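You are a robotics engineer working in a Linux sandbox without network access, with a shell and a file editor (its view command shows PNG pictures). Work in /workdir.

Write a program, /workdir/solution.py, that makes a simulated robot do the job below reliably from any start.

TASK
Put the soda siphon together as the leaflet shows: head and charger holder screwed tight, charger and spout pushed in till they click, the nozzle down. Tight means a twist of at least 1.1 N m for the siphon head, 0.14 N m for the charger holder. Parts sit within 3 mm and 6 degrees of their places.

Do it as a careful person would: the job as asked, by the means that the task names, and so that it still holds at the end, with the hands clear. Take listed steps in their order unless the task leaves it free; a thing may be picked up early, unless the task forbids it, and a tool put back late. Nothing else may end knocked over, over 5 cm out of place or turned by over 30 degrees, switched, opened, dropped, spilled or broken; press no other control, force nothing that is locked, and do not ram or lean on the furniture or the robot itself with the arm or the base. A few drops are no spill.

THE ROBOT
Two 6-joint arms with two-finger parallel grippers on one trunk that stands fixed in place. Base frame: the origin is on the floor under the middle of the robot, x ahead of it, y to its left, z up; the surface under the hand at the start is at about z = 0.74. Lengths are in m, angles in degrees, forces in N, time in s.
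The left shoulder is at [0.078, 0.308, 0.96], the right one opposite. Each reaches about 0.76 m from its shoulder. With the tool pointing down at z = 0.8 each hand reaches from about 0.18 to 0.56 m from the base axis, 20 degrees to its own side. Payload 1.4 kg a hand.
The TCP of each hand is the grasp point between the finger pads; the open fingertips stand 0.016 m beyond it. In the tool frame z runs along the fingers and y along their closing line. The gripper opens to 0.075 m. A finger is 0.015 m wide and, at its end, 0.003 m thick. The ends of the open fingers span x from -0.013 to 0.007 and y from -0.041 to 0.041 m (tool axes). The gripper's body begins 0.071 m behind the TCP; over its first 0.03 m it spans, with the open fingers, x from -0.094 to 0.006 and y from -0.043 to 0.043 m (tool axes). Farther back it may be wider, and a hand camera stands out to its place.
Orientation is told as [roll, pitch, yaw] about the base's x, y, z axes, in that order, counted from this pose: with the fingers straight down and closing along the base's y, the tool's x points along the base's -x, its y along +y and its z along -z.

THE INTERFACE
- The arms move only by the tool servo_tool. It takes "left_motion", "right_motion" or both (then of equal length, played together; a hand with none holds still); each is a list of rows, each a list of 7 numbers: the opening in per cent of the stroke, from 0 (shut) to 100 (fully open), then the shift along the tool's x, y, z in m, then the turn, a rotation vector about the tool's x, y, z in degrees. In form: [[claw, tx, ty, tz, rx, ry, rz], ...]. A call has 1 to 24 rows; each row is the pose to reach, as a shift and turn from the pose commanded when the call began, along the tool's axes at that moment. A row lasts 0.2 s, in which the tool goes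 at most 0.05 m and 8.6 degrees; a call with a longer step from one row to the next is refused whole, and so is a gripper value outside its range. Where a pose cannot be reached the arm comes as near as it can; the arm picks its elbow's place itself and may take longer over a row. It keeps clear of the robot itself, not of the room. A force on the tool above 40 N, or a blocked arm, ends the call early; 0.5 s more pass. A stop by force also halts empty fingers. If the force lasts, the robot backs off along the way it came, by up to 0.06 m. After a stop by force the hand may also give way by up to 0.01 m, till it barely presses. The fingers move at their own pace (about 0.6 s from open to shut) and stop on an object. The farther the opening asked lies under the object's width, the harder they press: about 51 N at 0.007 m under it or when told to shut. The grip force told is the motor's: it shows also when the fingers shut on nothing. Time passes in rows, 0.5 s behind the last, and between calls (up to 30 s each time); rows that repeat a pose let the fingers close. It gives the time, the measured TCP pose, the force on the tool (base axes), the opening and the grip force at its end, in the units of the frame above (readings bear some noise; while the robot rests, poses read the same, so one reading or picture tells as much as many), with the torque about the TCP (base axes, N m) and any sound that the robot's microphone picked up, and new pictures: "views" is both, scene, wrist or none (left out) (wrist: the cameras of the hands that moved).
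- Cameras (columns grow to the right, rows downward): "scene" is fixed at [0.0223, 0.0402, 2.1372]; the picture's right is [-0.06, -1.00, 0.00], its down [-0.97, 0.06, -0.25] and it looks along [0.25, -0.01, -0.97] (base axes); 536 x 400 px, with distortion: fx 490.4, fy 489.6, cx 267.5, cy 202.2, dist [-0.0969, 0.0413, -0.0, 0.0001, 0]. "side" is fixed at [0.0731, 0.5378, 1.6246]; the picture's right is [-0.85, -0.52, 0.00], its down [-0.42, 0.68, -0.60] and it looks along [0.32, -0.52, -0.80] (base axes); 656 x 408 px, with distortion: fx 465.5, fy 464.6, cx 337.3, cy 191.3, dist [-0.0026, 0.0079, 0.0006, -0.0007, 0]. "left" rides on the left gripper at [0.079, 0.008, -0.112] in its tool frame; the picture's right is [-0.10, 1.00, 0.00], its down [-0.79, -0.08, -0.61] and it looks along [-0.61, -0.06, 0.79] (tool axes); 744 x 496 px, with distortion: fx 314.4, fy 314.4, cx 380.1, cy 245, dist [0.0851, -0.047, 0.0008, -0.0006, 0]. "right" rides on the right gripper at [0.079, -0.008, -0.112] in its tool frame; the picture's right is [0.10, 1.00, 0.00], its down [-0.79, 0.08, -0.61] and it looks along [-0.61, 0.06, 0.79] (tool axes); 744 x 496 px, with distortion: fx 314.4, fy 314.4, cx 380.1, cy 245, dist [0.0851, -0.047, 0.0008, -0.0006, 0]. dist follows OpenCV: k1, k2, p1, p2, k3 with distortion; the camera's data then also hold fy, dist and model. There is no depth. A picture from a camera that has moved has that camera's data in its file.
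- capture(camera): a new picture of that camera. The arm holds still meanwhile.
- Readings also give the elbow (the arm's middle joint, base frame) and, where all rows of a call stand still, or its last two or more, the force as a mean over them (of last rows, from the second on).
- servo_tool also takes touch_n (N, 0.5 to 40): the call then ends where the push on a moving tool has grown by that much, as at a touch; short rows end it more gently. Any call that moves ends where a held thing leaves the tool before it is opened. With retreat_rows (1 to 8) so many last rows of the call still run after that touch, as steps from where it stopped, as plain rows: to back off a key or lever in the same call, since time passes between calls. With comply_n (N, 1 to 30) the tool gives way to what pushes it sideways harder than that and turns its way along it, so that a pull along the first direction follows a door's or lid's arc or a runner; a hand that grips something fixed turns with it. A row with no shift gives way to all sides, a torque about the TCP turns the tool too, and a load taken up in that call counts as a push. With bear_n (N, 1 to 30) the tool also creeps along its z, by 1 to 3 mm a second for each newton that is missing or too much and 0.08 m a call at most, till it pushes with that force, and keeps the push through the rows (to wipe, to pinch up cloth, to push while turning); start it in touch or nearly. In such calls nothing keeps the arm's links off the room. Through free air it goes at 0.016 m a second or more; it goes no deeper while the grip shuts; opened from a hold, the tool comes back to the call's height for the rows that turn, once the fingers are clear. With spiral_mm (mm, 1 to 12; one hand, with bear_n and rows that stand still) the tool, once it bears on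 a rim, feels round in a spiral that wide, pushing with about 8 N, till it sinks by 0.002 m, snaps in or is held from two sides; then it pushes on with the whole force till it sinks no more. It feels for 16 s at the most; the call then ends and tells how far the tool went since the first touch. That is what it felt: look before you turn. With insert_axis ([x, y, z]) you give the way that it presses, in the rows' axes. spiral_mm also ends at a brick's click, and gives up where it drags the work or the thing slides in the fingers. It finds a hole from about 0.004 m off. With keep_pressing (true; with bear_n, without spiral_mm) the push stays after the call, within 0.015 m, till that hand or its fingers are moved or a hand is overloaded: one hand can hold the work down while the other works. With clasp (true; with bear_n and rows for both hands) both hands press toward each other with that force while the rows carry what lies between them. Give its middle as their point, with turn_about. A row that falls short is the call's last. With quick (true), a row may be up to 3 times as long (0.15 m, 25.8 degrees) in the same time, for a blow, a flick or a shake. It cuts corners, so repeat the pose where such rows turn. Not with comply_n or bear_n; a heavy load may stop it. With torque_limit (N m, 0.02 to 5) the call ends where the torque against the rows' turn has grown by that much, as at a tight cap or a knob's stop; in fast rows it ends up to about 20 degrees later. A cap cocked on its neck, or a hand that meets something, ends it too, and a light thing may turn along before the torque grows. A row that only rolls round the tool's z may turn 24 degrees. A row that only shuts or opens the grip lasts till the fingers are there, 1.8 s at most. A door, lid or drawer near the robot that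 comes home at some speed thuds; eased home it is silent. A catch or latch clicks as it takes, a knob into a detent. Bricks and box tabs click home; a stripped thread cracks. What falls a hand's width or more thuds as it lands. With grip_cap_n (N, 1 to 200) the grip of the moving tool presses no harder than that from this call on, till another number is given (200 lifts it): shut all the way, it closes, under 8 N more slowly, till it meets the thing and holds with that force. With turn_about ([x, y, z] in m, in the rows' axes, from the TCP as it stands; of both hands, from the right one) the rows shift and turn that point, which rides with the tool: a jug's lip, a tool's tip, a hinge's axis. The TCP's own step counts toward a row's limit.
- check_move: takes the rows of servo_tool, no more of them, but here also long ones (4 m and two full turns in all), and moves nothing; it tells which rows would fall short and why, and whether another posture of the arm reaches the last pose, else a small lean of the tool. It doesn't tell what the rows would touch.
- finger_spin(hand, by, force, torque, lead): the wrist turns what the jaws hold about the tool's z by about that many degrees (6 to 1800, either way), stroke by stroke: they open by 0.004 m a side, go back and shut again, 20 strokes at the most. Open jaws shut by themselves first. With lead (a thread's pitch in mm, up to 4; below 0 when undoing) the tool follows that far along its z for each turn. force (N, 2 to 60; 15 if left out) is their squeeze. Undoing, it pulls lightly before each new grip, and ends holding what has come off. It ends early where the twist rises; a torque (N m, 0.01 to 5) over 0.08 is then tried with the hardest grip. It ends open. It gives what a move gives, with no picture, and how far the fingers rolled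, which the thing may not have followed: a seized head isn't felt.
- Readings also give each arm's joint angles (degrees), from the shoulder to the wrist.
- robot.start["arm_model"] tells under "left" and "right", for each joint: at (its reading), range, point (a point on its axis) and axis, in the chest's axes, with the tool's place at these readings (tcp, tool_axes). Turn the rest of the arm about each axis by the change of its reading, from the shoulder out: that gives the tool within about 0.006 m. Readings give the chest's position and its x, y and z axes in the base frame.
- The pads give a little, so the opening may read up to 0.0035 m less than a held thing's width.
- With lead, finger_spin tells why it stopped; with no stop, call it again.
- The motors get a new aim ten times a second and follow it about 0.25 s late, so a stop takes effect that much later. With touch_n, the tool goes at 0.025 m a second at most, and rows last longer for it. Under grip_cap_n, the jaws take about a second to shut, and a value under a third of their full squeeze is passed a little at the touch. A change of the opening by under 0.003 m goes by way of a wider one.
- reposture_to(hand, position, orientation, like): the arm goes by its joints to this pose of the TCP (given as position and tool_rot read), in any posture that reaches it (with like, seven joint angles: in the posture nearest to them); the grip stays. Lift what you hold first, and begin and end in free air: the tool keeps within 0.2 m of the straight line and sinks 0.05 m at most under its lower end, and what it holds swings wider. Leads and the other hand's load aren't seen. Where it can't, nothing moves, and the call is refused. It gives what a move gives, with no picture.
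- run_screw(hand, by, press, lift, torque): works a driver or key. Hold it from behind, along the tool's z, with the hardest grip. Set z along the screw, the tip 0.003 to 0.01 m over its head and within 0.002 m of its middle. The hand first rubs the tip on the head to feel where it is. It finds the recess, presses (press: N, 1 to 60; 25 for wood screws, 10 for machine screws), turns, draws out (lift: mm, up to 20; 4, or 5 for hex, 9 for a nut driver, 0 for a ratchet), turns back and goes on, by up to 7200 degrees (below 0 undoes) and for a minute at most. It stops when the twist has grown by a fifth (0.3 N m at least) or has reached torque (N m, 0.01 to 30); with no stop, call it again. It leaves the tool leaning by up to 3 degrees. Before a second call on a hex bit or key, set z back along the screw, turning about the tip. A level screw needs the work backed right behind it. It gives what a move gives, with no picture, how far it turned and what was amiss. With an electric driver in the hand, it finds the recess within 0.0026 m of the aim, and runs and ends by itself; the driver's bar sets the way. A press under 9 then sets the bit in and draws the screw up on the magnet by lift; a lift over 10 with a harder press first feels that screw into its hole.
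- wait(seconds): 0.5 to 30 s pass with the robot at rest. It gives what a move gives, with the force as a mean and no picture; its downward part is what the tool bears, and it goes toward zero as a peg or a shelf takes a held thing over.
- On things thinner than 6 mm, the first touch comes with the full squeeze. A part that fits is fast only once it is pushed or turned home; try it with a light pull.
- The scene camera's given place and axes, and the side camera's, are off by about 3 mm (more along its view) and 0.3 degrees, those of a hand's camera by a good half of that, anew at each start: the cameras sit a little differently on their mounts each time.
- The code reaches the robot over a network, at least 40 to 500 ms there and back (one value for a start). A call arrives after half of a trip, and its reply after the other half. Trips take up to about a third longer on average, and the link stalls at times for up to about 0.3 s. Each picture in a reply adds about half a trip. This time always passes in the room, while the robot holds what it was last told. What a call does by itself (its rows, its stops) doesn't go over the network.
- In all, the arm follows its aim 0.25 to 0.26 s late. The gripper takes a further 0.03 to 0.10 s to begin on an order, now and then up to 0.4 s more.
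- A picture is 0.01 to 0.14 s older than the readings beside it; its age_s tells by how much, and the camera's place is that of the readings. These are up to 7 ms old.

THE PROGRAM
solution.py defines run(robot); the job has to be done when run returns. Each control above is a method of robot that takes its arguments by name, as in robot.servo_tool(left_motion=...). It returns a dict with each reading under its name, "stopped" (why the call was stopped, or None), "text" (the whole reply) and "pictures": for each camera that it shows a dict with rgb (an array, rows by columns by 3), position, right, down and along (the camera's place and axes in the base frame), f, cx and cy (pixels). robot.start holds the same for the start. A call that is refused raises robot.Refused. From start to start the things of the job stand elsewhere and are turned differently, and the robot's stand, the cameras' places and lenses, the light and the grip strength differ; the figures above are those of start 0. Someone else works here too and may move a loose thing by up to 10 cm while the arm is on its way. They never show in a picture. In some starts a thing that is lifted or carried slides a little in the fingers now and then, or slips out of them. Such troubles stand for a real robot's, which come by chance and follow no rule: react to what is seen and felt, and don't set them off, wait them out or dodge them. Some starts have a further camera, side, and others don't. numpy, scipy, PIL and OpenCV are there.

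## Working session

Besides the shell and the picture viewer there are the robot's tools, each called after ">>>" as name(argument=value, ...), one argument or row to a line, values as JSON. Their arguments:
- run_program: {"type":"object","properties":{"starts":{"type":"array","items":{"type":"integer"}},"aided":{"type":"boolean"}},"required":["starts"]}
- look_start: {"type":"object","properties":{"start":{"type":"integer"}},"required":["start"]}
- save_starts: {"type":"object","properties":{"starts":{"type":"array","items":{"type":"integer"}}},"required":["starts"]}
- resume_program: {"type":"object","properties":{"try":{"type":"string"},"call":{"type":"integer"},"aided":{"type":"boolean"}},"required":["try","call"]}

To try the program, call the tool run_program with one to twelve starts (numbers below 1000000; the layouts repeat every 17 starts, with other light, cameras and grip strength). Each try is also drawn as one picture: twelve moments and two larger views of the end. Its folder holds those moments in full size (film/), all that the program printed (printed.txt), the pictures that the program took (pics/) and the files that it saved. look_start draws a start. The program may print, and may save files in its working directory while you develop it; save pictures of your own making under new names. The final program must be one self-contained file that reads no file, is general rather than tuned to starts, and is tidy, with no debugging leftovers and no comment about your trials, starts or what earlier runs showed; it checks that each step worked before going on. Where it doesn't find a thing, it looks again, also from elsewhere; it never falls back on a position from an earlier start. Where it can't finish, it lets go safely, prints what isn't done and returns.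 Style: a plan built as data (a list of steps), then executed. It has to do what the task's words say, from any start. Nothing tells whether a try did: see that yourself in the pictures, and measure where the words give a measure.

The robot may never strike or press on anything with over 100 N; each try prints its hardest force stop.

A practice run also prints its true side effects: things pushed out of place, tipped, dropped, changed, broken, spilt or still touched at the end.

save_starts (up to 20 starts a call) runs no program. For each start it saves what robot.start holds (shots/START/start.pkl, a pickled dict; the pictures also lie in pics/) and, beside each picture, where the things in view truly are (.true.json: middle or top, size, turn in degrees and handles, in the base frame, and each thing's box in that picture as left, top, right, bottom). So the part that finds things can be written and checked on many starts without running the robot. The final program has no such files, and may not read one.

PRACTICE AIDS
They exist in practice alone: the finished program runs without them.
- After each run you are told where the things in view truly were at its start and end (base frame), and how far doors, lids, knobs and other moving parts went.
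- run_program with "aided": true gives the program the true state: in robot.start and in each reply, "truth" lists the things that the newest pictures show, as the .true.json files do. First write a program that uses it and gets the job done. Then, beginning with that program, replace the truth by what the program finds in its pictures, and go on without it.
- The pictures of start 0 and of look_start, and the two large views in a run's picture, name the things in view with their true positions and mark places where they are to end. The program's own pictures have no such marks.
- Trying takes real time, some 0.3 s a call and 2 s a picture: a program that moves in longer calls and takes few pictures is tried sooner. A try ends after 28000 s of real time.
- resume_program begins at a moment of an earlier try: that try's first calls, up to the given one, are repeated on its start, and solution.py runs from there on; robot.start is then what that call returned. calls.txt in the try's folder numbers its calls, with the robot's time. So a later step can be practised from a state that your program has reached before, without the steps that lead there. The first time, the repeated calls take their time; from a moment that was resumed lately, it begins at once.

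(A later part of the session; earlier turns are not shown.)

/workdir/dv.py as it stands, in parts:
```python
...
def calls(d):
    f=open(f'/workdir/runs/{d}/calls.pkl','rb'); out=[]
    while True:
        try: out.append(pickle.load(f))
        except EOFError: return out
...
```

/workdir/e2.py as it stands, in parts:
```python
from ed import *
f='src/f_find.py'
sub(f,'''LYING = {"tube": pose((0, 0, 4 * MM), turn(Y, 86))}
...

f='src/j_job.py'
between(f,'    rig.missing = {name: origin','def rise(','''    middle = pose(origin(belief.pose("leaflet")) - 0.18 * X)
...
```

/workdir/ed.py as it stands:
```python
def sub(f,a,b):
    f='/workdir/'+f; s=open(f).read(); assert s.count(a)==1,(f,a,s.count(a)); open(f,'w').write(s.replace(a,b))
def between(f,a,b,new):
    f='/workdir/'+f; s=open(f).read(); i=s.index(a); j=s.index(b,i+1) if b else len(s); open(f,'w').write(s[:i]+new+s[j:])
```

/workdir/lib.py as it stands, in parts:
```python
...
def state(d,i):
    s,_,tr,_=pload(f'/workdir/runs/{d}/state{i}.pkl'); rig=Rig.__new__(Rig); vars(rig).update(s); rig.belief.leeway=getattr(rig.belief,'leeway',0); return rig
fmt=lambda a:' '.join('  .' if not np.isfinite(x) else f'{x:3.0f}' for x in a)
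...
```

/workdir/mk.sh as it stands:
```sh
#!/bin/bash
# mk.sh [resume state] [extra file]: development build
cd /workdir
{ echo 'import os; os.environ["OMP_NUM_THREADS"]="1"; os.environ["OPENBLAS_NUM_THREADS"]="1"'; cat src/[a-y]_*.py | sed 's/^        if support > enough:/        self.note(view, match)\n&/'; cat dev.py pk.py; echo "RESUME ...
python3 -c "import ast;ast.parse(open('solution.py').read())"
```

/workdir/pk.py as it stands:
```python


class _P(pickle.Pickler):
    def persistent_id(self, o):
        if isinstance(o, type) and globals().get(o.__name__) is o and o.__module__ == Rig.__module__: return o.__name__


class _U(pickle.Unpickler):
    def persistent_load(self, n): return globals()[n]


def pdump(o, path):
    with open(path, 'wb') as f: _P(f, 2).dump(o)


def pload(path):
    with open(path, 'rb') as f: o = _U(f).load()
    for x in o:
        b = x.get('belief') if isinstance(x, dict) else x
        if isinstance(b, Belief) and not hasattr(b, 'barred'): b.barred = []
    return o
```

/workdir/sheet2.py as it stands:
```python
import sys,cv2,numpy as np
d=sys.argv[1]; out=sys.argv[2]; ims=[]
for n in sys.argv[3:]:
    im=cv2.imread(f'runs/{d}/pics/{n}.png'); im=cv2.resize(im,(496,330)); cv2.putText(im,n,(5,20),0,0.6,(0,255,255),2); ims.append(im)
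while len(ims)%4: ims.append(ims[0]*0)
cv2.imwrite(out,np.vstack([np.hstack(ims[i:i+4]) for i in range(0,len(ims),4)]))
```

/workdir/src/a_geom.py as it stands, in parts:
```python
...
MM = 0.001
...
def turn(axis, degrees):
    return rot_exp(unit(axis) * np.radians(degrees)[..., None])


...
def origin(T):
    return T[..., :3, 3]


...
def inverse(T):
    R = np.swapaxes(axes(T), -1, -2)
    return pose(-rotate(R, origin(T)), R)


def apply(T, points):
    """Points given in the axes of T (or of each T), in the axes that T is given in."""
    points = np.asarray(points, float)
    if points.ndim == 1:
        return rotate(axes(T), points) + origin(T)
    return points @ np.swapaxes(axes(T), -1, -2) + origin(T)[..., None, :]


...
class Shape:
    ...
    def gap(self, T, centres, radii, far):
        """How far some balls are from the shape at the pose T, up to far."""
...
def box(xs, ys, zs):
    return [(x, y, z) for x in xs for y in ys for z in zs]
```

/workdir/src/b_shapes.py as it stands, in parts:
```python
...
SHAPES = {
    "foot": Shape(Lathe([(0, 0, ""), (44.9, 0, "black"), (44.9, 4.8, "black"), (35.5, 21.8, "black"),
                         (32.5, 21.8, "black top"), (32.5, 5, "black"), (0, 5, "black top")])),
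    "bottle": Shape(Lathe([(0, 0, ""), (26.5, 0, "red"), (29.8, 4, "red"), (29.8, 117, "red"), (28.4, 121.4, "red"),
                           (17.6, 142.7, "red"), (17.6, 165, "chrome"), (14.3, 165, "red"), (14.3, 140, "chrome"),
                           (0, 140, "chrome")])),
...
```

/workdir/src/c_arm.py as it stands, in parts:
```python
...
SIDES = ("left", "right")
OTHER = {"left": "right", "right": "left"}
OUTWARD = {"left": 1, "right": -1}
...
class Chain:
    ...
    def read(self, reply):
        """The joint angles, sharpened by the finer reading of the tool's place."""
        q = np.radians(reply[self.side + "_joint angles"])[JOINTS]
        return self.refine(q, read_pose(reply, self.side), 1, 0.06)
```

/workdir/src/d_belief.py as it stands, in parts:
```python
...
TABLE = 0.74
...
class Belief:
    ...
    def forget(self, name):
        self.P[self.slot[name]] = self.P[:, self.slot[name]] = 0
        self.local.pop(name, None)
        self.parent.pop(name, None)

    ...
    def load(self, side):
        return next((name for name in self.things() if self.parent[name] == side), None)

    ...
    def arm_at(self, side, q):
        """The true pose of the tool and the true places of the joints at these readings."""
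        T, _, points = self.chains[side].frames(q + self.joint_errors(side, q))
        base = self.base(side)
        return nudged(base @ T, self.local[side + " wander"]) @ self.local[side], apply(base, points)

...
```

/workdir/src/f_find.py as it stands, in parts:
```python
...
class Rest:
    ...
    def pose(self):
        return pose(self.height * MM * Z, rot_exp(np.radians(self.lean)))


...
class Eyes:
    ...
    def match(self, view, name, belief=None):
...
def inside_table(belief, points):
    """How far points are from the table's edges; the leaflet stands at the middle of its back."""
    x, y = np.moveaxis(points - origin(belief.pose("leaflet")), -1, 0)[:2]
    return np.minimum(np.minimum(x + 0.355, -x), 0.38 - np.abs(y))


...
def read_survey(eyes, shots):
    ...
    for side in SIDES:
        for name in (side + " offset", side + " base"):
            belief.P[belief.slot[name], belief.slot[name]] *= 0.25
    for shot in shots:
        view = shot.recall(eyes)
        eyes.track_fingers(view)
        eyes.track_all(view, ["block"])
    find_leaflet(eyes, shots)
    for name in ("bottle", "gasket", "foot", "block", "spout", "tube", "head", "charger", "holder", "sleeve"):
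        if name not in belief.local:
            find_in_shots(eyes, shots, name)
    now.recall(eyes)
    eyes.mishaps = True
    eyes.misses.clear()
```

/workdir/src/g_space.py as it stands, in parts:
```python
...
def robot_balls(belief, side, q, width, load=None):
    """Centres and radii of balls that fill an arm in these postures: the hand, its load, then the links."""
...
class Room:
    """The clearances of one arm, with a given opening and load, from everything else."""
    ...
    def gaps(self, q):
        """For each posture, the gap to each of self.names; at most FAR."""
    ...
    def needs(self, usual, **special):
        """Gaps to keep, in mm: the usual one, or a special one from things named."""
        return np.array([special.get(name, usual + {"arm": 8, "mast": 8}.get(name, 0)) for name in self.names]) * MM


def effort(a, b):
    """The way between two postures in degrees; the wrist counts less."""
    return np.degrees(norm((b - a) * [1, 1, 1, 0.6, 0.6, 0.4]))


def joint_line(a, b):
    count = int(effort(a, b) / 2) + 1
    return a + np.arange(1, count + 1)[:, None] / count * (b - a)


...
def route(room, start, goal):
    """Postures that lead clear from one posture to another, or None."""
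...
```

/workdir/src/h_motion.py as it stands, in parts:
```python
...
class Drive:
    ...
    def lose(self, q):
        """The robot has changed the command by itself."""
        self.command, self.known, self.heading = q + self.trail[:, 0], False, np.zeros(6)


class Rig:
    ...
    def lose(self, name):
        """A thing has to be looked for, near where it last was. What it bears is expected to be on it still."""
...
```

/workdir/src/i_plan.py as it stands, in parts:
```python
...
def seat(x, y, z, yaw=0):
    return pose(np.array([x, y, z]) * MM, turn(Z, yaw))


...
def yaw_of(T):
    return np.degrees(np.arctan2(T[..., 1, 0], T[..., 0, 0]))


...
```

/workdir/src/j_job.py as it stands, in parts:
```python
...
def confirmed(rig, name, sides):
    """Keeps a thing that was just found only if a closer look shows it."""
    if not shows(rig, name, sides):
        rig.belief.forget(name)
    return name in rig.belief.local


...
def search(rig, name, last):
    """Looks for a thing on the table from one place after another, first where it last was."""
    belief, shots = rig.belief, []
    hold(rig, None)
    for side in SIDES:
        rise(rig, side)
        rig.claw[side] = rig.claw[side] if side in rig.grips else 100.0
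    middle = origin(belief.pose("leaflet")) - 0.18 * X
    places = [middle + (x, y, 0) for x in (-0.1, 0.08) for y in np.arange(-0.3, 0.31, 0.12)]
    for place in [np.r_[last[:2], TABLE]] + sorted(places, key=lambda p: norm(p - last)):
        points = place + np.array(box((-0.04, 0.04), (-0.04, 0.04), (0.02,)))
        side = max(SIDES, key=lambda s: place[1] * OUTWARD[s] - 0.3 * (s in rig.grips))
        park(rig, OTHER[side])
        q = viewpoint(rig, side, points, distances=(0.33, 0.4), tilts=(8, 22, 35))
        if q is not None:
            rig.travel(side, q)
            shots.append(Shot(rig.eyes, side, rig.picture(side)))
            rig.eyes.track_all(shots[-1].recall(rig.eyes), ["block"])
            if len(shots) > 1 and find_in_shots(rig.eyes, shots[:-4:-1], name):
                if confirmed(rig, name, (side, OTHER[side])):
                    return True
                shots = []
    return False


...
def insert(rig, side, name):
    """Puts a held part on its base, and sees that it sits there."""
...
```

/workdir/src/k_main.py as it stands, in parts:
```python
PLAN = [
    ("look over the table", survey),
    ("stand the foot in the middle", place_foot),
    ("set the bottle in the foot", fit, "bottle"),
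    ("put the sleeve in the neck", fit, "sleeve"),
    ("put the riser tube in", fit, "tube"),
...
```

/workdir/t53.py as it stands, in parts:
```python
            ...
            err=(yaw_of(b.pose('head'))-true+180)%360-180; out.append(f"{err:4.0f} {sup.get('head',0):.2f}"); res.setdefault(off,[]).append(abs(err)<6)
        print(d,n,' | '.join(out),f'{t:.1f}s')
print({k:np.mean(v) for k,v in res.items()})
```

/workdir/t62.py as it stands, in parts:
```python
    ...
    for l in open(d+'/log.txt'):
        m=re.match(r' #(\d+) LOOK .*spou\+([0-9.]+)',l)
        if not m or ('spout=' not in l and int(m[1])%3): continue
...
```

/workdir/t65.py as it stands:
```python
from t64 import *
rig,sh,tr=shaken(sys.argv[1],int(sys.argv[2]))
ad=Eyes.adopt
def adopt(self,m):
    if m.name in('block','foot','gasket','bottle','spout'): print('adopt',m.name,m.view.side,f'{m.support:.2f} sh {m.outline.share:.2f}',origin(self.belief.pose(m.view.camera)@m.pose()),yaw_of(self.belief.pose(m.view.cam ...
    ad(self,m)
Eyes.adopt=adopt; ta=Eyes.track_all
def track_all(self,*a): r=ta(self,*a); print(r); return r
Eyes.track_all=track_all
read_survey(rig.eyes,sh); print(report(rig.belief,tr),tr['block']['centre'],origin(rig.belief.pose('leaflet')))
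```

```bash
cd /workdir && cat > e1.py <<'E'
from ed import *
sub('src/f_find.py','''    for name in ("bottle", "gasket", "foot", "block", "spout", "tube", "head", "charger", "holder", "sleeve"):
        if name not in belief.local:
''','''    for name in ("bottle", "gasket", "foot", "block", "spout", "tube", "head", "charger", "holder", "sleeve"):
        if name not in belief.local or inside_table(belief, origin(belief.pose(name))) < -0.015:
            belief.forget(name)
''')
E
PYTHONPATH=. python3 e1.py; sed -n '/def forget/,/^$/p' src/d_belief.py; python3 t65.py 104 7 | tail -7; python3 - <<'E'
import glob,json,numpy as np
seen={}
for d in glob.glob('/workdir/shots/*'):
    n=int(d.split('/')[-1])%17
    for f in glob.glob(d+'/pics/*.true.json'):
        j=json.load(open(f))
        for t in (j if isinstance(j,list) else j['things']): seen.setdefault(n,{})[t['name']]=t['centre']
for n,T in sorted(seen.items()):
    if 'leaflet' not in T: continue
    L=np.array(T['leaflet'])-[.085,0,0]; P=np.array([T[k] for k in ('siphon foot','siphon bottle','head gasket','drying block') if k in T])-L
    print(n,round((P[:,0]+.355).min(),3),round((-P[:,0]).min(),3),round((.38-abs(P[:,1])).min(),3),end=' | ')
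E
```

```text
    def forget(self, name):
        self.P[self.slot[name]] = self.P[:, self.slot[name]] = 0
        self.local.pop(name, None)
        self.parent.pop(name, None)

adopt block left 0.46 sh 0.86 [ 0.402 -0.206  0.741] 120.0
adopt block left 0.51 sh 0.68 [ 0.392 -0.56   0.74 ] 180.0
adopt block right 0.78 sh 0.78 [ 0.41  -0.217  0.741] 120.0
adopt spout left 0.44 sh 0.70 [ 0.451 -0.251  0.787] 30.0
adopt spout left 0.38 sh 0.69 [ 0.449 -0.252  0.787] 31.0
adopt spout right 0.72 sh 0.79 [ 0.451 -0.252  0.787] 31.0
foot 1 bott 0 slee 1 tube 1 gask 1 head 0 spou 0 char 0 hold 1 bloc 0 leaf 8 [0.42, -0.215, 0.76] [ 0.537 -0.124  0.74 ]
1 0.137 0.157 0.087 | 2 0.111 0.134 0.074 | 3 0.076 0.102 0.112 | 4 0.072 0.077 0.134 | 5 0.092 0.019 0.044 | 6 0.217 0.079 0.055 | 7 0.046 0.069 0.122 | 8 0.098 0.064 0.111 | 10 0.136 0.064 0.113 | 11 0.059 0.167 0.084 | 12 0.052 0.142 0.129 | 13 0.127 0.074 0.197 | 14 0.094 0.116 0.035 | 15 0.065 0.101 0.106 | 16 0.13 0.17 0.123 | 
```

```bash
cd /workdir && cat > x10.py <<'E'


def drop_spout(rig):
    rig.lose("spout")
    rig.missing["spout"] = (pose(origin(rig.belief.pose("leaflet")) - 0.18 * X), {})
    rig.belief.local["block"] = rig.belief.local["block"] @ seat(-19, 0, 0)


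def flip_spout(rig):
    L('   SPOUT', rig.belief.pose("spout")[:3] * 100, origin(rig.belief.pose("block")) * 1000)
    rig.belief.local["spout"] = rig.belief.local["spout"] @ pose(R=turn(X, 180))


PLAN[9:] = [("", drop_spout), ("", flip_spout), PLAN[9], ("", inspect, "bottle", "spout")]
E
./mk.sh 040_start100/state9.pkl x10.py
```

```text
(no output)
```

>>> resume_program(
  try="040_start100",
  call=368,
  aided=true,
)

```text
start 100: the program ran to its end; ended at 833 s after 104 calls; force stops 0; side effects: none; picture: runs/042_start100/film.png
truly, at the start (base frame, m): siphon foot middle [0.397, 0.108, 0.751], turned 67.0 degrees; siphon bottle middle [0.283, 0.077, 0.822], turned -76.0 degrees; neck sleeve middle [0.202, 0.062, 0.768], turned -29.0 degrees; riser tube middle [0.358, -0.043, 0.75], turned 71.0 degrees; head gasket middle [0.208, 0.166, 0.743], turned 58.0 degrees; siphon head middle [0.439, -0.217, 0.774], turned 170.0 degrees; siphon spout middle [0.292, -0.22, 0.778], turned -90.0 degrees; soda charger middle [0.253, -0.28, 0.772], turned 77.0 degrees; charger holder middle [0.238, -0.006, 0.777], turned 72.0 degrees; drying block middle [0.29, -0.17, 0.76], turned -90.0 degrees; leaflet middle [0.583, 0.104, 0.873], turned -90.0 degrees; gold strainer lid middle [0.315, 0.53, 0.764], turned -90.0 degrees
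truly, at the end (base frame, m): siphon foot middle [0.325, -0.035, 0.751], turned 140.0 degrees; siphon bottle middle [0.392, -0.097, 0.788], turned -151.0 degrees; neck sleeve middle [0.425, -0.148, 0.784], turned -148.0 degrees; riser tube middle [0.406, -0.117, 0.784], turned 33.0 degrees; head gasket middle [0.446, -0.178, 0.782], turned 31.0 degrees; siphon head middle [0.442, -0.189, 0.761], turned -149.0 degrees; siphon spout middle [0.284, -0.221, 0.778], turned -92.0 degrees; soda charger middle [0.253, -0.28, 0.772], turned 77.0 degrees; charger holder middle [0.238, -0.006, 0.777], turned 72.0 degrees; drying block middle [0.284, -0.171, 0.76], turned -92.0 degrees; leaflet middle [0.586, 0.105, 0.873], turned -90.0 degrees; garnish tin middle [0.195, -0.49, 0.752], turned -90.0 degrees; syrup flask middle [0.265, -0.576, 0.751], turned -93.0 degrees; gin flask middle [0.125, -0.574, 0.751], turned -86.0 degrees; blue pizza box inner wall middle [0.195, -0.684, 0.741], turned to 0.0 degrees (shut 90.0, open 0.0)
truly, parts that move: blue pizza box inner wall turns from 90 (shut) to 0 (open) degrees: 0 at the start, 0 to 0 on the way, 0 at the end; blue pizza box wall top turns from 90 (shut) to 0 (open) degrees: -0 at the start, -0 to -0 on the way, -0 at the end
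#389 the fingers did not close on the bottle
#400 the fingers did not close on the bottle
#410 the fingers did not close on the bottle
#418 the fingers did not close on the bottle
#426 the fingers did not close on the bottle
#437 the fingers did not close on the bottle
#446 the fingers did not close on the bottle
#454 the fingers did not close on the bottle
#464 the fingers did not close on the bottle
#472 the fingers did not close on the bottle
FAILED 11 fit ['spout']
```

```bash
cd /workdir && cat src/[a-y]_*.py > solution.py; d=$(ls -d runs/041*); grep -A2 -E "SPOUT" $d/log.txt; grep -E "== |LOOK.*spout=|TAKE|TROUBLE|CRASH" $d/log.txt | sed -E 's/ (bott|gask|foot|tube|slee|hold|char|left|righ|head)[+?!][0-9.]+\/[0-9]+//g' | cut -c1-150 | head -70
```

```text
ls: cannot access 'runs/041*': No such file or directory
grep: /log.txt: No such file or directory
grep: /log.txt: No such file or directory
```

```bash
cd /workdir && d=runs/042_start100; grep -A2 -E "SPOUT" $d/log.txt; head -50 $d/log.txt | grep -v "go miss" | grep -v "^    " | cut -c1-170; ls $d/pics | grep png | head -12 | tr '\n' ' '; python3 sheet2.py 042_start100 v.png $(ls $d/pics | grep png | head -12 | sed 's/.png//')
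```

```text
   SPOUT [[100.    3.   -0.3  28.6]
 [ -3.  100.    0.2 -22.7]
 [  0.3  -0.2 100.   78.6]] [ 277.1 -175.4  739.8]
== step 9 drop_spout [] after call 368 real 0s cpu 1
== step 10 flip_spout [] after call 368 real 0s cpu 1
 #369 652s servo r n15 p[ 249.7 -349.2 1000.7] F[ 3.3 -0.1  2.4] T[0.01, -0.05, 0.03] w75.0/0   head pan, tilt: [0.2, 66.0]
 #370 655s servo l n9 p[198.8 205.4 986.4] F[2.9 1.8 2.3] T[0.07, 0.03, -0.05] w74.5/0   head pan, tilt: [0.2, 66.0]
 #372 657s servo l n6 p[154.6 168.7 991.2] F[-2.4  0.7 -3.2] T[0.05, -0.06, 0.02] w74.5/0   head pan, tilt: [0.2, 66.0]
 #374 668s servo l n15 p[ 250.9 -141.4  962.4] F[-3.1  7.  -3.2] T[0.07, 0.03, 0.02] w74.5/0   head pan, tilt: [0.2, 66.0]
 #375 670s servo l n9 p[ 273.7 -182.6  818.5] F[0.2 0.5 1.8] T[0.07, 0.03, -0.07] w74.5/0   head pan, tilt: [0.2, 66.0]
 #376 LOOK l spout=True left+0.58/1 bloc?0.14/4 char+0.37/2 spou+0.36/1
   SPOUT [[100.    3.   -0.3  28.6]
 [ -3.  100.    0.2 -22.7]
 [  0.3  -0.2 100.   78.6]] [ 277.1 -175.4  739.8]
== step 11 fit ['spout'] after call 376 real 33s cpu 9
 #377 673s servo l n4 p[ 280.9 -197.7  893.1] F[ 1.4 -4.1 -1. ] T[0.09, 0.03, -0.04] w69.4/0   head pan, tilt: [0.2, 66.0]
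 #378 677s servo l n16 p[ 384.7  125.3 1082.5] F[ 1.9 -2.   1.8] T[-0.03, -0.01, -0.05] w69.4/0   head pan, tilt: [0.2, 66.0]
 #379 682s servo l n23 p[345.5  14.1 966.7] F[-0.2 -0.4  2.9] T[0.11, -0.05, -0.05] w69.4/0   head pan, tilt: [0.2, 66.0]
 #380 684s servo l n5 p[340.4  15.7 901.1] F[-4.4 -0.2  1.4] T[0.12, -0.07, 0.03] w69.4/0   head pan, tilt: [0.2, 66.0]
 #381 LOOK l bottle=None left+0.45/1 bott?0.04/1 foot+0.63/1 hold+0.86/1 head!0.06/1
 #382 687s servo l n10 p[324.4 -15.  889. ] F[ 3.7  0.6 -3.3] T[-0.01, -0.02, -0.01] w69.4/0   head pan, tilt: [0.2, 66.0]
 #383 LOOK l bottle=None left+0.41/1 bott?0.02/0 foot+0.46/3 head!0.06/1
 #384 690s servo l n8 p[319.4 -35.6 904.8] F[ 0.6  0.3 -3.1] T[0.04, -0.04, 0.02] w69.4/0   head pan, tilt: [0.2, 66.0]
 #385 691s servo l n4 p[313.2 -39.8 905.2] F[-0.8  0.5 -3. ] T[0.06, -0.09, -0.01] w69.4/0   head pan, tilt: [0.2, 66.0]
 #386 692s servo l n4 p[312.1 -41.2 906.7] F[ 0.2  0.5 -3.2] T[0.02, -0.12, 0.03] w69.4/0   head pan, tilt: [0.2, 66.0]
   trim True in 2 miss [-0.4  0.6 -1. ] 0.2deg
 #387 694s servo l n2 p[312.2 -41.1 907.8] F[-0.6  0.  -2.8] T[0.04, 0.0, 0.04] w0.0/45   head pan, tilt: [0.2, 66.0]
 #388 695s servo l n2 p[312.2 -41.3 908. ] F[-1.3  0.3 -2.5] T[0.05, -0.05, 0.01] w70.0/0   head pan, tilt: [0.2, 66.0]
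 #389 698s servo l n10 p[328.2  -6.2 908.5] F[-6.4 -0.6  2.2] T[-0.05, 0.01, 0.04] w70.0/0   head pan, tilt: [0.2, 66.0]
!! TROUBLE after call 389: the fingers did not close on the bottle < fit hold grasp
416_right.png 420_left.png 422_left.png 425_left.png 430_left.png 433_left.png 441_left.png 443_left.png 452_left.png 454_left.png 463_left.png 465_left.png 
```

View /workdir/runs/042_start100/film.png

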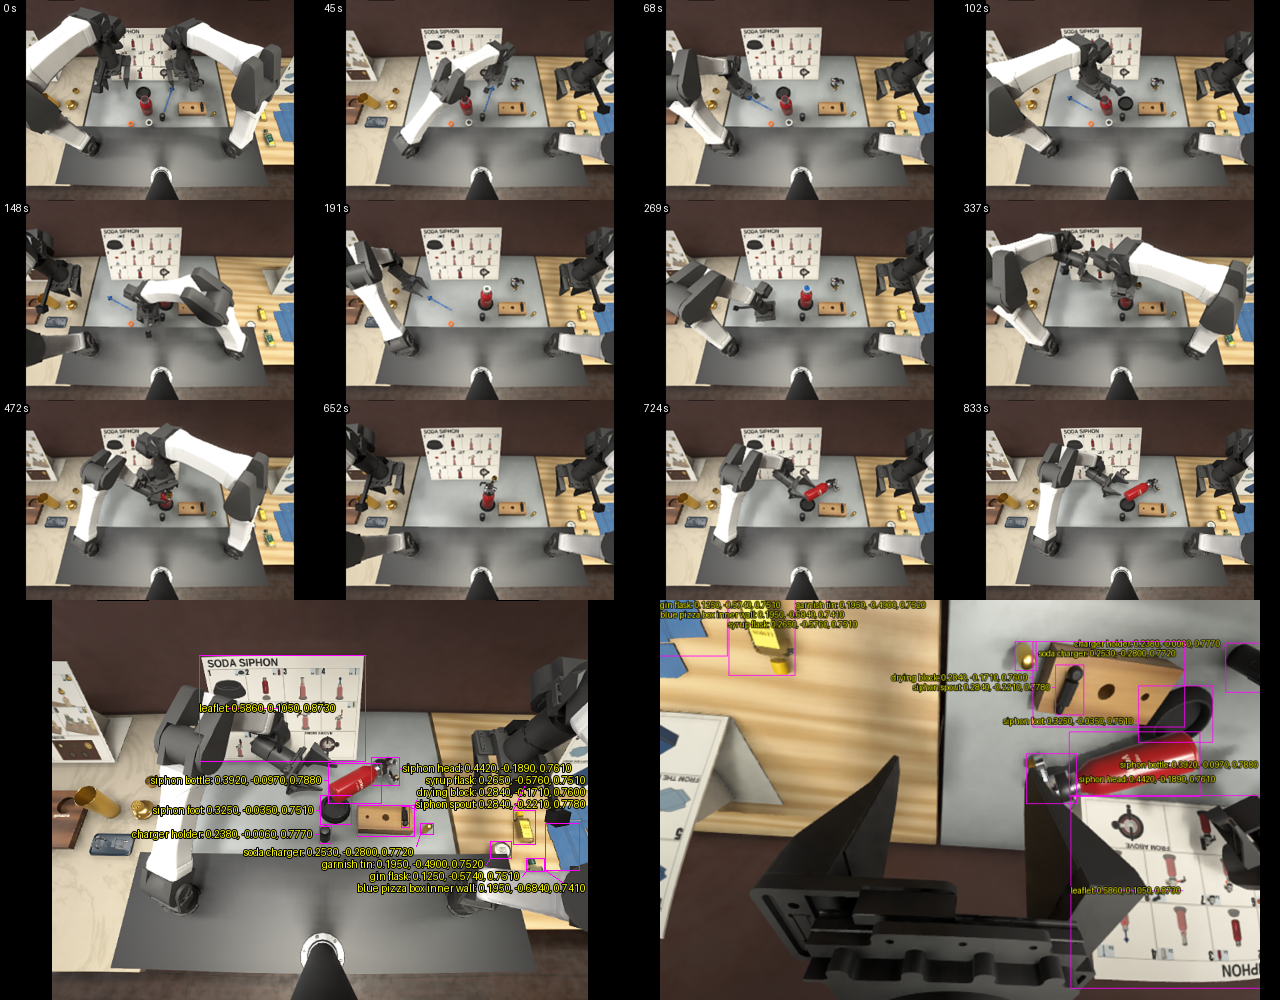

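```bash
cd /workdir; cat src/g_space.py; python3 sheet2.py 042_start100 v.png 420_left 422_left 425_left 430_left
```

```text
# ---------------------------------------------------------------- keeping clear

# Balls (x, y, z, radius) in mm that fill a finger, with y counted from its inner face, and the rest of the hand.
FINGER_BALLS = np.array([
    (-4, 1.3, 14.5, 1.6), (4, 1.3, 14.5, 1.6), (-8.5, 2, 8, 2.2), (3, 2.4, 8, 2.5), (-13.5, 2.5, 0, 2.7), (-5, 3, 0, 3),
    (2, 3.3, 0, 3.3), (-19, 3, -9, 3.2), (-9, 3.8, -9, 4), (1, 4.4, -9, 4.5), (-26, 4, -20, 4.5), (-13, 5, -20, 5.3),
    (-1, 6.5, -20, 6.5), (-36, 5, -33, 5.3), (-20, 7, -33, 7.2), (-3, 9, -33, 9), (-55, 7, -51, 7.5),
    (-38, 8, -48, 8.5), (-22, 10, -48, 10), (-5, 13, -48, 12), (-84, 13, -65, 14), (-62, 13, -63, 13),
    (-36, 13, -61, 12), (-6, 14, -61, 12)])
BODY_BALLS = np.array([(x, y, -67, 8) for x in (-6, -30) for y in (-24, -8, 8, 24)]
                      + [(x, y, -89, 20) for x in (-16, -44, -74) for y in (-25, 0, 25)]
                      + [(-44, 0, -118, 33), (-44, 0, -150, 35), (15, 0, -125, 13), (48, 0, -125, 13)])
LINK_RADII = np.array([40, 46, 44, 46] + [44] * 5 + [58] + [46] * 4) * MM
# The robot keeps the other arm this much farther away from an elbow.
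ELBOW_ROOM = np.array([0] * 5 + [15, 35, 40, 45, 45, 15, 0, 0, 0]) * MM
PLATE = Shape(Hull(box((-150, 162), (-440, 440), (798, 857)), "hand"))
MAST = Shape(rod((-50, 0, 850), (-50, 0, 1500), 42, "hand"))
SURROUNDINGS = Shape(*(Hull(box((-500, 300), (side * near, side * 1200), (-100, top)), "none")
                       for side in (-1, 1) for near, top in ((465, 60), (550, 130))),
                     *(Hull(box((-20, 300), (side * 480, side * 1200), (0, 270)), "none") for side in (-1, 1)),
                     Hull(box((190, 400), (-1200, 1200), (-100, 1000)), "none"))


def hand_balls(side, width):
    finger = FINGER_BALLS + [0, width / 2 / MM, 0, 0]
    return np.vstack([finger, finger * [1, -1, 1, 1], BODY_BALLS, (87, 8 * OUTWARD[side], -122, 23)]) * MM


def robot_balls(belief, side, q, width, load=None):
    """Centres and radii of balls that fill an arm in these postures: the hand, its load, then the links."""
    T, joints = belief.arm_at(side, q)
    balls = hand_balls(side, width)
    if load is not None:
        shape, local = load
        balls = np.vstack([balls, np.c_[apply(local, shape.filling[:, :3]), shape.filling[:, 3]]])
    wrist = apply(T, WRIST)
    motor = wrist + unit(joints[..., 4, :] - wrist) * 50 * MM
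    line = lambda a, b, n: [joints[..., a, :] + s * (joints[..., b, :] - joints[..., a, :]) for s in np.arange(n) / n]
    links = np.stack([wrist, motor, (motor + joints[..., 3, :]) / 2] + line(3, 2, 6) + line(2, 1, 5), -2)
    return np.concatenate([apply(T, balls[:, :3]), links], -2), np.r_[balls[:, 3], LINK_RADII]


def with_elbow_room(radii):
    return radii + np.pad(ELBOW_ROOM, (len(radii) - len(ELBOW_ROOM), 0))


class Room:
    """The clearances of one arm, with a given opening and load, from everything else."""
    FAR = 0.05

    def __init__(self, belief, widths, side, width=None, without=()):
        self.belief, self.side, self.width = belief, side, widths[side] if width is None else width
        carried = {s: belief.load(s) for s in SIDES}
        loads = {s: (SHAPES[n], belief.local[n]) if n and n not in without else None for s, n in carried.items()}
        self.load = loads[side]
        self.shapes = {n: (SHAPES[n], belief.pose(n)) for n in belief.things()
                       if n not in without and n not in carried.values()}
        self.shapes.update(plate=(PLATE, np.eye(4)), mast=(MAST, np.eye(4)))
        if "leaflet" in belief.local:
            self.shapes["surroundings"] = SURROUNDINGS, pose(origin(belief.pose("leaflet")))
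        other = OTHER[side]
        self.other = robot_balls(belief, other, belief.q[other], widths[other], loads[other])
        self.barred = np.reshape([q[side] for barred, q in belief.barred
                                  if barred == side and effort(q[other], belief.q[other]) < 10], (-1, 6))
        self.names = list(self.shapes) + ["table", "arm", "shoulder", "barred"]

    def gaps(self, q):
        """For each posture, the gap to each of self.names; at most FAR."""
        centres, radii = robot_balls(self.belief, self.side, q, self.width, self.load)
        gaps = [shape.gap(T, centres, radii, self.FAR).min(1) for shape, T in self.shapes.values()]
        gaps.append((centres[..., 2] - radii).min(1) - TABLE)
        theirs, sizes, wide = self.other[0], with_elbow_room(self.other[1]), with_elbow_room(radii)
        reach = (wide + self.FAR)[:, None]
        near = ((centres > (theirs.T - sizes).min(1) - reach) & (centres < (theirs.T + sizes).max(1) + reach)).all(-1)
        apart = np.full(near.shape, np.inf)
        apart[near] = (cdist(centres[near], theirs) - sizes).min(1)
        gaps.append((apart - wide).min(1))
        hand, upper = slice(1 - len(LINK_RADII)), centres[:, -3::2]
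        own = np.concatenate([upper, np.tile(self.belief.chains[self.side].points[:2], (len(q), 1, 1))], 1)
        gaps.append((norm(centres[:, None, hand] - own[:, :, None]) - radii[hand]).min((1, 2)) - 47 * MM)
        gaps.append(((effort(q[:, None], self.barred) - 4) * 3 * MM).min(1, initial=self.FAR))
        return np.minimum(np.transpose(gaps), self.FAR)

    def needs(self, usual, **special):
        """Gaps to keep, in mm: the usual one, or a special one from things named."""
        return np.array([special.get(name, usual + {"arm": 8, "mast": 8}.get(name, 0)) for name in self.names]) * MM


def effort(a, b):
    """The way between two postures in degrees; the wrist counts less."""
    return np.degrees(norm((b - a) * [1, 1, 1, 0.6, 0.6, 0.4]))


def joint_line(a, b):
    count = int(effort(a, b) / 2) + 1
    return a + np.arange(1, count + 1)[:, None] / count * (b - a)


def tool_turns(tilts, azimuths, rolls=(0,)):
    """Turns of the tool: leaning from straight down toward an azimuth, then rolled about the fingers."""
    tilt, azimuth, roll = (a.ravel() for a in np.meshgrid(tilts, azimuths, rolls, indexing="ij"))
    return turn(Z, azimuth) @ turn(Y, -tilt) @ DOWN @ turn(Z, roll)


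def route(room, start, goal):
    """Postures that lead clear from one posture to another, or None."""
    belief, side = room.belief, room.side
    ends = belief.arm_at(side, np.array([start, goal]))[0]

    def stations(q, T):
        shifts = [Z * up for up in (0.04, 0.08, 0.13, 0.19)] + [-T[:3, 2] * back + Z * up for back in (0.05, 0.1)
                                                                for up in (0, 0.06)]
        postures, room_left = belief.posture(side, shifted(T, np.array(shifts)))
        raised = q + np.radians([(0, -12, 0, 0, 0, 0), (0, 0, -18, 0, 0, 0), (0, -20, -10, 10, 0, 0)])
        return [q, *postures[room_left > 1], *np.clip(raised, *(belief.chains[side].limits + [0.03, -0.03]).T)]

    places = np.array([(x, y * OUTWARD[side], z) for x in (0.26, 0.38) for y in (0.12, 0.25, 0.38) for z in (1.0, 1.1)])
    hubs, room_left = belief.posture(side, pose(places[:, None], tool_turns([10, 40], [0])).reshape(-1, 4, 4))
    nodes = np.array([start, goal, *stations(start, ends[0])[1:], *stations(goal, ends[1])[1:], *hubs[room_left > 1]])
    at_ends = room.gaps(np.array([start, goal]))
    for margin in (22, 12, 5):
        full = room.needs(margin)
        needs = lambda q: np.minimum(full, np.min(at_ends[:, None] - 1.5 * MM + 0.3 * MM * np.array(
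            [effort(q, start), effort(q, goal)])[..., None], 0))
        usable = (room.gaps(nodes) >= needs(nodes)).all(1)
        cost = np.where(usable & usable[:, None], effort(nodes, nodes[:, None]) + 6, 0)
        cleared = set()
        for _ in range(120):
            before = dijkstra(cost, indices=0, return_predecessors=True)[1]
            if before[1] < 0:
                break
            chain = [1]
            while chain[0]:
                chain.insert(0, before[chain[0]])
            for a, b in set(zip(chain, chain[1:])) - cleared:
                line = joint_line(nodes[a], nodes[b])
                if (room.gaps(line) < needs(line)).any():
                    cost[a, b] = cost[b, a] = 0
                    break
                cleared.add((a, b))
            else:
                return nodes[chain[1:]]
    return None
```

View /workdir/v.png

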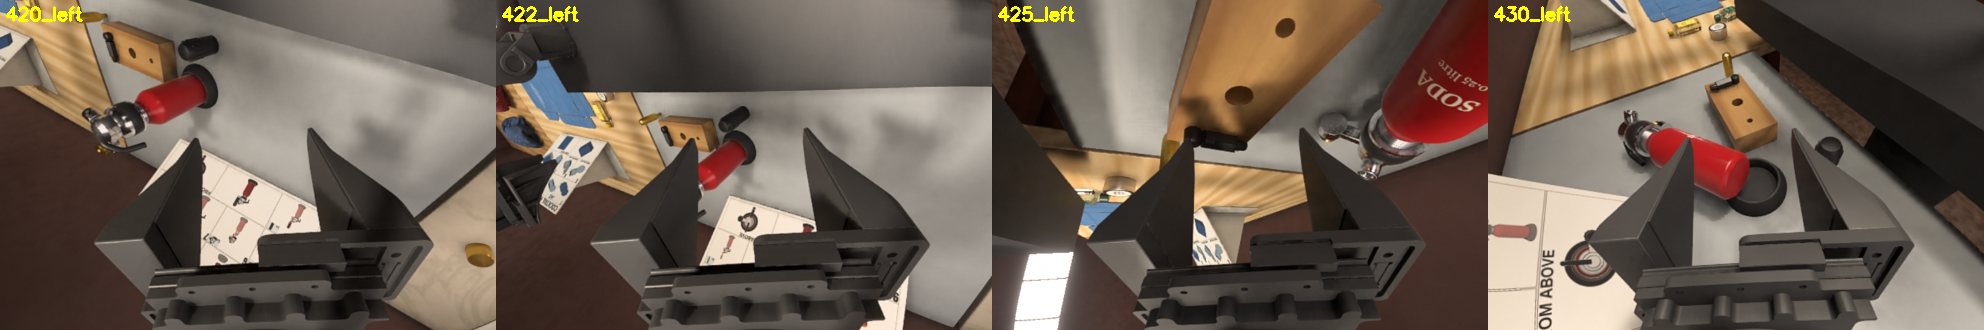

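```bash
cd /workdir && cat > t66.py <<'E'
from lib import *
d='042_start100'
b,w,grey,side,pic,jpg=pload(f'runs/{d}/v376.pkl'); C={c[0]:c for c in calls(d)}
r0=state('040_start100',9)
for n in ('foot','bottle','head','block'): print(n,origin(b.pose(n)),yaw_of(b.pose(n)).round(),origin(r0.belief.pose(n)),yaw_of(r0.belief.pose(n)).round())
room=Room(b,w,'left')
for k in (370,372,374,375):
    print(k,np.degrees(C[k][4]['left']).round(),C[k][3]['stopped'],C[k][3].get('heard'),[(t['name'][-5:],t['centre'],t['yaw'],t['tilt']) for t in C[k][3].get('truth') or [] if t['name'] in('siphon head','siphon bottle')])
for a,c in ((372,374),(374,375)):
    line=joint_line(C[a][4]['left'],C[c][4]['left']); G=room.gaps(line)
    for n in ('head','bottle','plate','block','holder'): print(a,c,n,fmt(G[::2,room.names.index(n)]*1000))
    i=G[:,room.names.index('head')].argmin(); cs,rs=robot_balls(b,'left',line[i],w['left']); g=SHAPES['head'].gap(b.pose('head'),cs,rs,.05); j=g.argmin(); print('ball',j-len(rs),cs[j],rs[j],apply(inverse(b.arm_at('left',line[i])[0]),cs[j]))
E
python3 t66.py; sed -n 1,84p src/c_arm.py | grep -n -E "WRIST|MOUNT" | head; sed -n '/def posture/,/^$/p' src/d_belief.py
```

```text
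foot [ 0.313 -0.041  0.74 ] 3.0 [ 0.313 -0.041  0.74 ] 3.0
bottle [ 0.313 -0.042  0.745] 63.0 [ 0.312 -0.041  0.745] 63.0
head [ 0.313 -0.042  0.899] -27.0 [ 0.312 -0.042  0.899] -27.0
block [ 0.277 -0.175  0.74 ] 90.0 [ 0.277 -0.175  0.74 ] 90.0
370 [  2. -25. 128.  68.  64.  17.] None None [('ottle', [0.325, -0.036, 0.827], -7.0, 0), (' head', [0.349, -0.034, 0.932], -28.0, 0)]
372 [ 19. -25. 127.  71.  61.  13.] None None [('ottle', [0.325, -0.036, 0.827], -7.0, 0), (' head', [0.349, -0.034, 0.932], -28.0, 0)]
374 [67. 30. 71. 46. 94.  3.] None None [('ottle', [0.376, -0.103, 0.795], -115.0, 87), (' head', [0.428, -0.195, 0.777], -145.0, 87)]
375 [67. 47. 76. 24. 95.  3.] None None [('ottle', [0.392, -0.097, 0.788], -151.0, 93), (' head', [0.442, -0.189, 0.761], -149.0, 93)]
372 374 head  50  50  50  50  50  50  50  50  50  50  50  50  50  50  50  43  30  18   8   3   3   8  23  38
372 374 bottle  50  50  50  50  50  50  50  50  50  50  50  50  50  50  50  50  50  50  50  49  47  50  50  50
372 374 plate  50  50  50  50  50  50  50  50  50  50  50  50  50  50  50  50  50  50  50  50  50  50  50  50
372 374 block  50  50  50  50  50  50  50  50  50  50  50  50  50  50  50  50  50  50  50  50  50  50  50  50
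372 374 holder  50  50  50  50  50  50  50  50  50  50  50  50  50  50  50  50  50  50  50  50  50  50  50  50
ball -83 [ 0.297 -0.071  0.957] 0.0016 [0.004 0.039 0.014]
374 375 head  42  36  34  39  50  50
374 375 bottle  50  50  50  50  50  50
374 375 plate  50  50  50  48  39  26
374 375 block  50  50  50  50  50  34
374 375 holder  50  50  50  50  50  50
ball -61 [ 0.295 -0.118  0.96 ] 0.012 [-0.006  0.051 -0.061]
10:WRIST = np.array([-44, 0, -166]) * MM
63:        wrist0, wrist = apply(self.tool, WRIST), apply(goal, WRIST)
    def posture(self, side, goal):
        """The readings at which the tool truly has this pose, and the room left to the arm's limits in degrees."""
        chain = self.chains[side]
        flange = nudged(goal @ inverse(self.local[side]), -self.local[side + " wander"])
        bent, spare = chain.solve(inverse(self.base(side)) @ flange)
        q = bent - self.joint_errors(side, bent - self.joint_errors(side, bent))
        room = np.degrees(np.minimum(q - chain.limits[:, 0], chain.limits[:, 1] - q).min(-1))
        return q, np.minimum(room, spare / MM - 3)
```

```bash
cd /workdir && cat t17.py; grep -n "route(" src/*.py; cp -r src bak/src_pre_route
```

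```text
# offline dry run of the planner on true layouts
from t7 import *
LEAF={0:(.59,-.07),5:(.56,-.06),9:(.58,-.09)}
def fake(s):
    rig=true_belief(s); rig.grips={}; b=rig.belief
    if 'leaflet' not in b.local: b.put('leaflet',pose((*LEAF[s],TABLE)),spread(0,0))
    return rig
def putat(b,n,T): b.put(n,T,spread(1,1))
def dohold(rig,grip):
    b=rig.belief; rig.grips.pop(HELPER,None); b.moved(HELPER,b.posture(HELPER,PARKED[HELPER])[0]); rig.widths[HELPER]=.075
    if grip is None: return ''
    c,g=choose_hold(rig,grip); T=b.pose('bottle')@g
    if np.isfinite(c): rig.grips[HELPER]=grip; b.moved(HELPER,b.posture(HELPER,T)[0]); rig.widths[HELPER]=grip.width*MM; rig.steady=b.q[HELPER]
    return f"H{c:.1f}@{np.degrees(np.arctan2(T[1,2],T[0,2])):.0f}/{degrees_between(T[:3,2],-Z):.0f} "
def strokes(rig,n):
    b=rig.belief; out=[]; L0=b.local[n]
    for y in range(0,180,30) if n=='head' else [0]:
        b.local[n]=L0@seat(0,0,-4,y)
        try: out.append(int(choose_stroke(rig,n,THREADS[n].grip,360)[1]))
        except Trouble: out.append(0)
    b.local[n]=L0@seat(0,0,-THREADS[n].travel); return f'S{out} '
def dry(s):
    rig=fake(s); b=rig.belief; t0=time.time()
    rig.spot,away=choose_spot(b); line=f'{s:2d} spot {rig.spot[0]*100:.0f},{rig.spot[1]*100:.0f} '
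    def mv(n,goals):
        c=choose(rig,n,goals); putat(b,n,goals[0]); return f"mv {n[:4]} {(c.side or "-")[0]}{c.cost:.1f}>{goals[0][0,3]*100:.0f},{goals[0][1,3]*100:.0f} "
    for n in away: line+=mv(n,free_place(rig,n))
    if norm(rig.spot-origin(b.pose('foot')))>.008: line+=mv('foot',pose(rig.spot)@SPINS)
    line+='| '
    for n in list(PARTS)[1:]:
        p=PARTS[n]; sides=(WORKER,) if p.hold else SIDES
        if n not in b.local: line+=f'{n[:4]} ? '; b.put(n,p.seat,spread(1,1),p.base); continue
        if n=='spout':
            dohold(rig,None); al=(b.pose('bottle')@choose_hold(rig,COLLAR,without=['head'])[1])[:3,2]; y0=np.degrees(np.arctan2(al[0],-al[1])); y=np.clip(y0,-55,-25)
            b.local['head']=b.local['head']@seat(0,0,0,y-yaw_of(b.pose('head'))); line+=f'yaw {y0:.0f} '+dohold(rig,COLLAR)
        dohold(rig,p.hold); g=b.pose(p.base)@p.seats(); c=choose(rig,n,g,p.entry,sides)
        if c.cost>25:
            line+=f'({c.cost:.0f}) '
            dohold(rig,None); c=choose(rig,n,g,p.entry,sides)
        if c.cost>25:
            try:
                line+=mv(n,free_place(rig,n,sides))
                c=choose(rig,n,g,p.entry,sides)
            except Trouble as e: line+='NOPLACE '
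        line+=f'{n[:4]} {(c.side or "-")[0]}{tilt(c):.0f}:{c.cost:.0f} '
        b.put(n,p.seat,spread(1,1),p.base)
        if n=='head': line+=dohold(rig,BODY)
        if n in THREADS: line+=strokes(rig,n)
    print(line,f'{time.time()-t0:.0f}s',flush=True)
if __name__=='__main__':
    for s in map(int,sys.argv[1:]): dry(s)
src/g_space.py:107:def route(room, start, goal):
src/h_motion.py:224:            path = route(Room(self.belief, self.widths, side, width), self.belief.q[side], goal)
src/i_plan.py:405:    return next((goal for goal in best if route(room, belief.q[side], goal) is not None), None)
```

```bash
cd /workdir && cat > e1.py <<'E'
from ed import *
s=open('src/g_space.py').read()
i=s.index('    for margin in (22, 12, 5):')
s=s[:i]+'''
    def narrowness(q):
        away = np.array([effort(q, start), effort(q, goal)])[..., None]
        gaps, possible = room.gaps(q), np.min(at_ends[:, None] + (0.3 * away - 1.5) * MM, 0)
        lack = lambda mm: np.maximum(np.minimum(room.needs(mm), possible) - gaps, 0).sum(1) / MM
        return np.where(lack(margin) > 0, np.inf, 10 * lack(22))

    cost, rated, best, least = effort(nodes, nodes[:, None]) + 6 + narrowness(nodes), set(), None, np.inf
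    for _ in range(250):
        totals, before = dijkstra(cost, indices=0, return_predecessors=True)
        if totals[1] >= least - 1:
            break
        chain = [1]
        while chain[0]:
            chain.insert(0, before[chain[0]])
        for a, b in set(zip(chain, chain[1:])) - rated:
            cost[a, b] += narrowness(joint_line(nodes[a], nodes[b]))[:-1].sum()
            rated.add((a, b))
        if (total := cost[chain[:-1], chain[1:]].sum()) < least:
            best, least = nodes[chain[1:]], total
    return best
'''
s=s.replace('gaps, possible =','gaps, most =').replace('needs(mm), possible)','needs(mm), most)')
open('src/g_space.py','w').write(s)
sub('src/g_space.py','''def route(room, start, goal):
    """Postures that lead clear from one posture to another, or None."""''','''def route(room, start, goal, margin=5):
    """Postures that lead from one posture to another with as much room as there is, or None.
    Only near its ends may the way have less than the margin, in mm."""''')
sub('src/g_space.py','''    places = np.array([(x, y * OUTWARD[side], z) for x in (0.26, 0.38) for y in (0.12, 0.25, 0.38) for z in (1.0, 1.1)])
''','''    places = np.array(box((0.26, 0.38), (-0.03, 0.12, 0.25, 0.38), (1.0, 1.1))) * (1, OUTWARD[side], 1)
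''')
sub('src/i_plan.py','route(room, belief.q[side], goal) is not None','route(room, belief.q[side], goal, 14) is not None')
sub('src/j_job.py','''        side = max(SIDES, key=lambda s: place[1] * OUTWARD[s] - 0.3 * (s in rig.grips))
        park''','''        side = nearest_first(place)[0]
        park''')
sub('src/j_job.py','''    for place in [np.r_[last[:2], TABLE]]''','''    nearest_first = lambda point: sorted(SIDES, key=lambda s: 0.3 * (s in rig.grips) - point[1] * OUTWARD[s])
    for place in [np.r_[last[:2], TABLE]]''')
sub('src/j_job.py','confirmed(rig, name, (side, OTHER[side]))','confirmed(rig, name, nearest_first(origin(belief.pose(name))))')
E
PYTHONPATH=. python3 e1.py; grep -A3 "^def box" src/a_geom.py
cat > t67.py <<'E'
from lib import *
import sys,re
s=open('bak/src_pre_route/g_space.py').read(); exec(s[s.index('def route('):].replace('def route(','def route0('))
def worst(room,start,goal,path):
    if path is None: return None
    P=np.vstack([start,path]); q=np.vstack([joint_line(a,b) for a,b in zip(P,P[1:])]); e=room.gaps(np.array([start,goal]))
    most=np.min(e[:,None]+(0.3*np.array([effort(q,start),effort(q,goal)])[...,None]-1.5)*MM,0); G=room.gaps(q)
    lack=np.minimum(room.needs(22),most)-G; i,j=np.unravel_index(lack.argmax(),lack.shape)
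    return round(max(lack.max()*1000,0)),room.names[j],round(G[i,j]*1000),round(effort(P[1:],P[:-1]).sum()),len(path)
k=0; T=[0,0]; mx=0
for d in sys.argv[1:]:
    C={c[0]:c for c in calls(os.path.basename(d))}; last={}; cur=None
    for l in open(d+'/log.txt'):
        if m:=re.match(r' #(\d+) \d+s servo (.)',l): cur=(int(m[1]),{'l':'left','r':'right'}[m[2]])
        elif 'go miss' in l or 'trim' in l or 'PUSH' in l or 'WIND' in l: last[cur[1]]=C[cur[0]][4][cur[1]]
        elif m:=re.match(r' #(\d+) LOOK',l):
            b,w,grey,side,pic,jpg=pload(f'{d}/v{int(m[1]):03d}.pkl'); start,goal=last.get(side),b.q[side]; last[side]=goal
            if d.endswith('042_start100') and m[1]=='376': start=C[372][4]['left']
            if start is None or effort(start,goal)<15: continue
            room=Room(b,w,side); k+=1; R=[]
            for i,f in enumerate((route0,route)):
                t=time.process_time(); p=f(room,start,goal); t=time.process_time()-t; T[i]+=t; R.append(worst(room,start,goal,p))
            mx=max(mx,t)
            if None in R or R[0][0]>7 or R[1][0]>7 or R[1][0]>R[0][0]+3: print(d[5:],m[1],side,*R,f'{t:.1f}s',flush=True)
print(k,T,mx)
E
(timeout 550 python3 t67.py runs/042_* runs/038_* > o1.txt 2>&1 & timeout 550 python3 t67.py runs/040_* runs/037_* > o2.txt 2>&1; wait); cat o1.txt o2.txt | tail -70
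```

```text
def box(xs, ys, zs):
    return [(x, y, z) for x in xs for y in ys for z in zs]

038_start205 87 right None None 0.2s
038_start205 211 left None (0, 'arm', -48, 107, 2) 0.1s
038_start215 83 left None None 0.2s
038_start215 148 right None None 0.6s
038_start215 185 left None (0, 'arm', -54, 105, 2) 0.1s
038_start91 208 left None (0, 'arm', -70, 134, 2) 0.2s
038_start94 90 left None None 0.3s
038_start97 150 right (9, 'arm', 21, 211, 3) (9, 'arm', 21, 211, 4) 1.0s
038_start99 225 left None None 0.3s
483 [27.385214728999955, 24.55952014300002] 1.3175293739999998
040_start100 460 right None None 0.5s
040_start219 203 left None None 0.4s
040_start236 212 left None None 0.3s
040_start236 436 right (9, 'spout', 13, 95, 2) (2, 'spout', 20, 103, 4) 0.5s
037_start80 53 right None None 0.3s
037_start80 175 right (17, 'arm', 13, 194, 4) (17, 'arm', 13, 226, 5) 0.8s
037_start82 62 right None (0, 'arm', -50, 146, 2) 0.8s
037_start82 90 left None (0, 'arm', -75, 161, 3) 0.2s
037_start82 153 right None None 0.5s
037_start82 185 left None None 0.3s
037_start83 207 left None None 0.3s
037_start84 76 left None None 1.1s
037_start85 52 right None None 0.2s
037_start85 157 right (15, 'mast', 15, 164, 2) (15, 'mast', 15, 195, 3) 0.5s
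037_start86 79 right None None 0.6s
037_start90 158 left None None 0.3s
037_start96 157 right None None 0.6s
037_start96 200 left None (0, 'arm', -60, 112, 2) 0.2s
588 [41.37861424600002, 32.53587772300004] 1.1421564689999997
```

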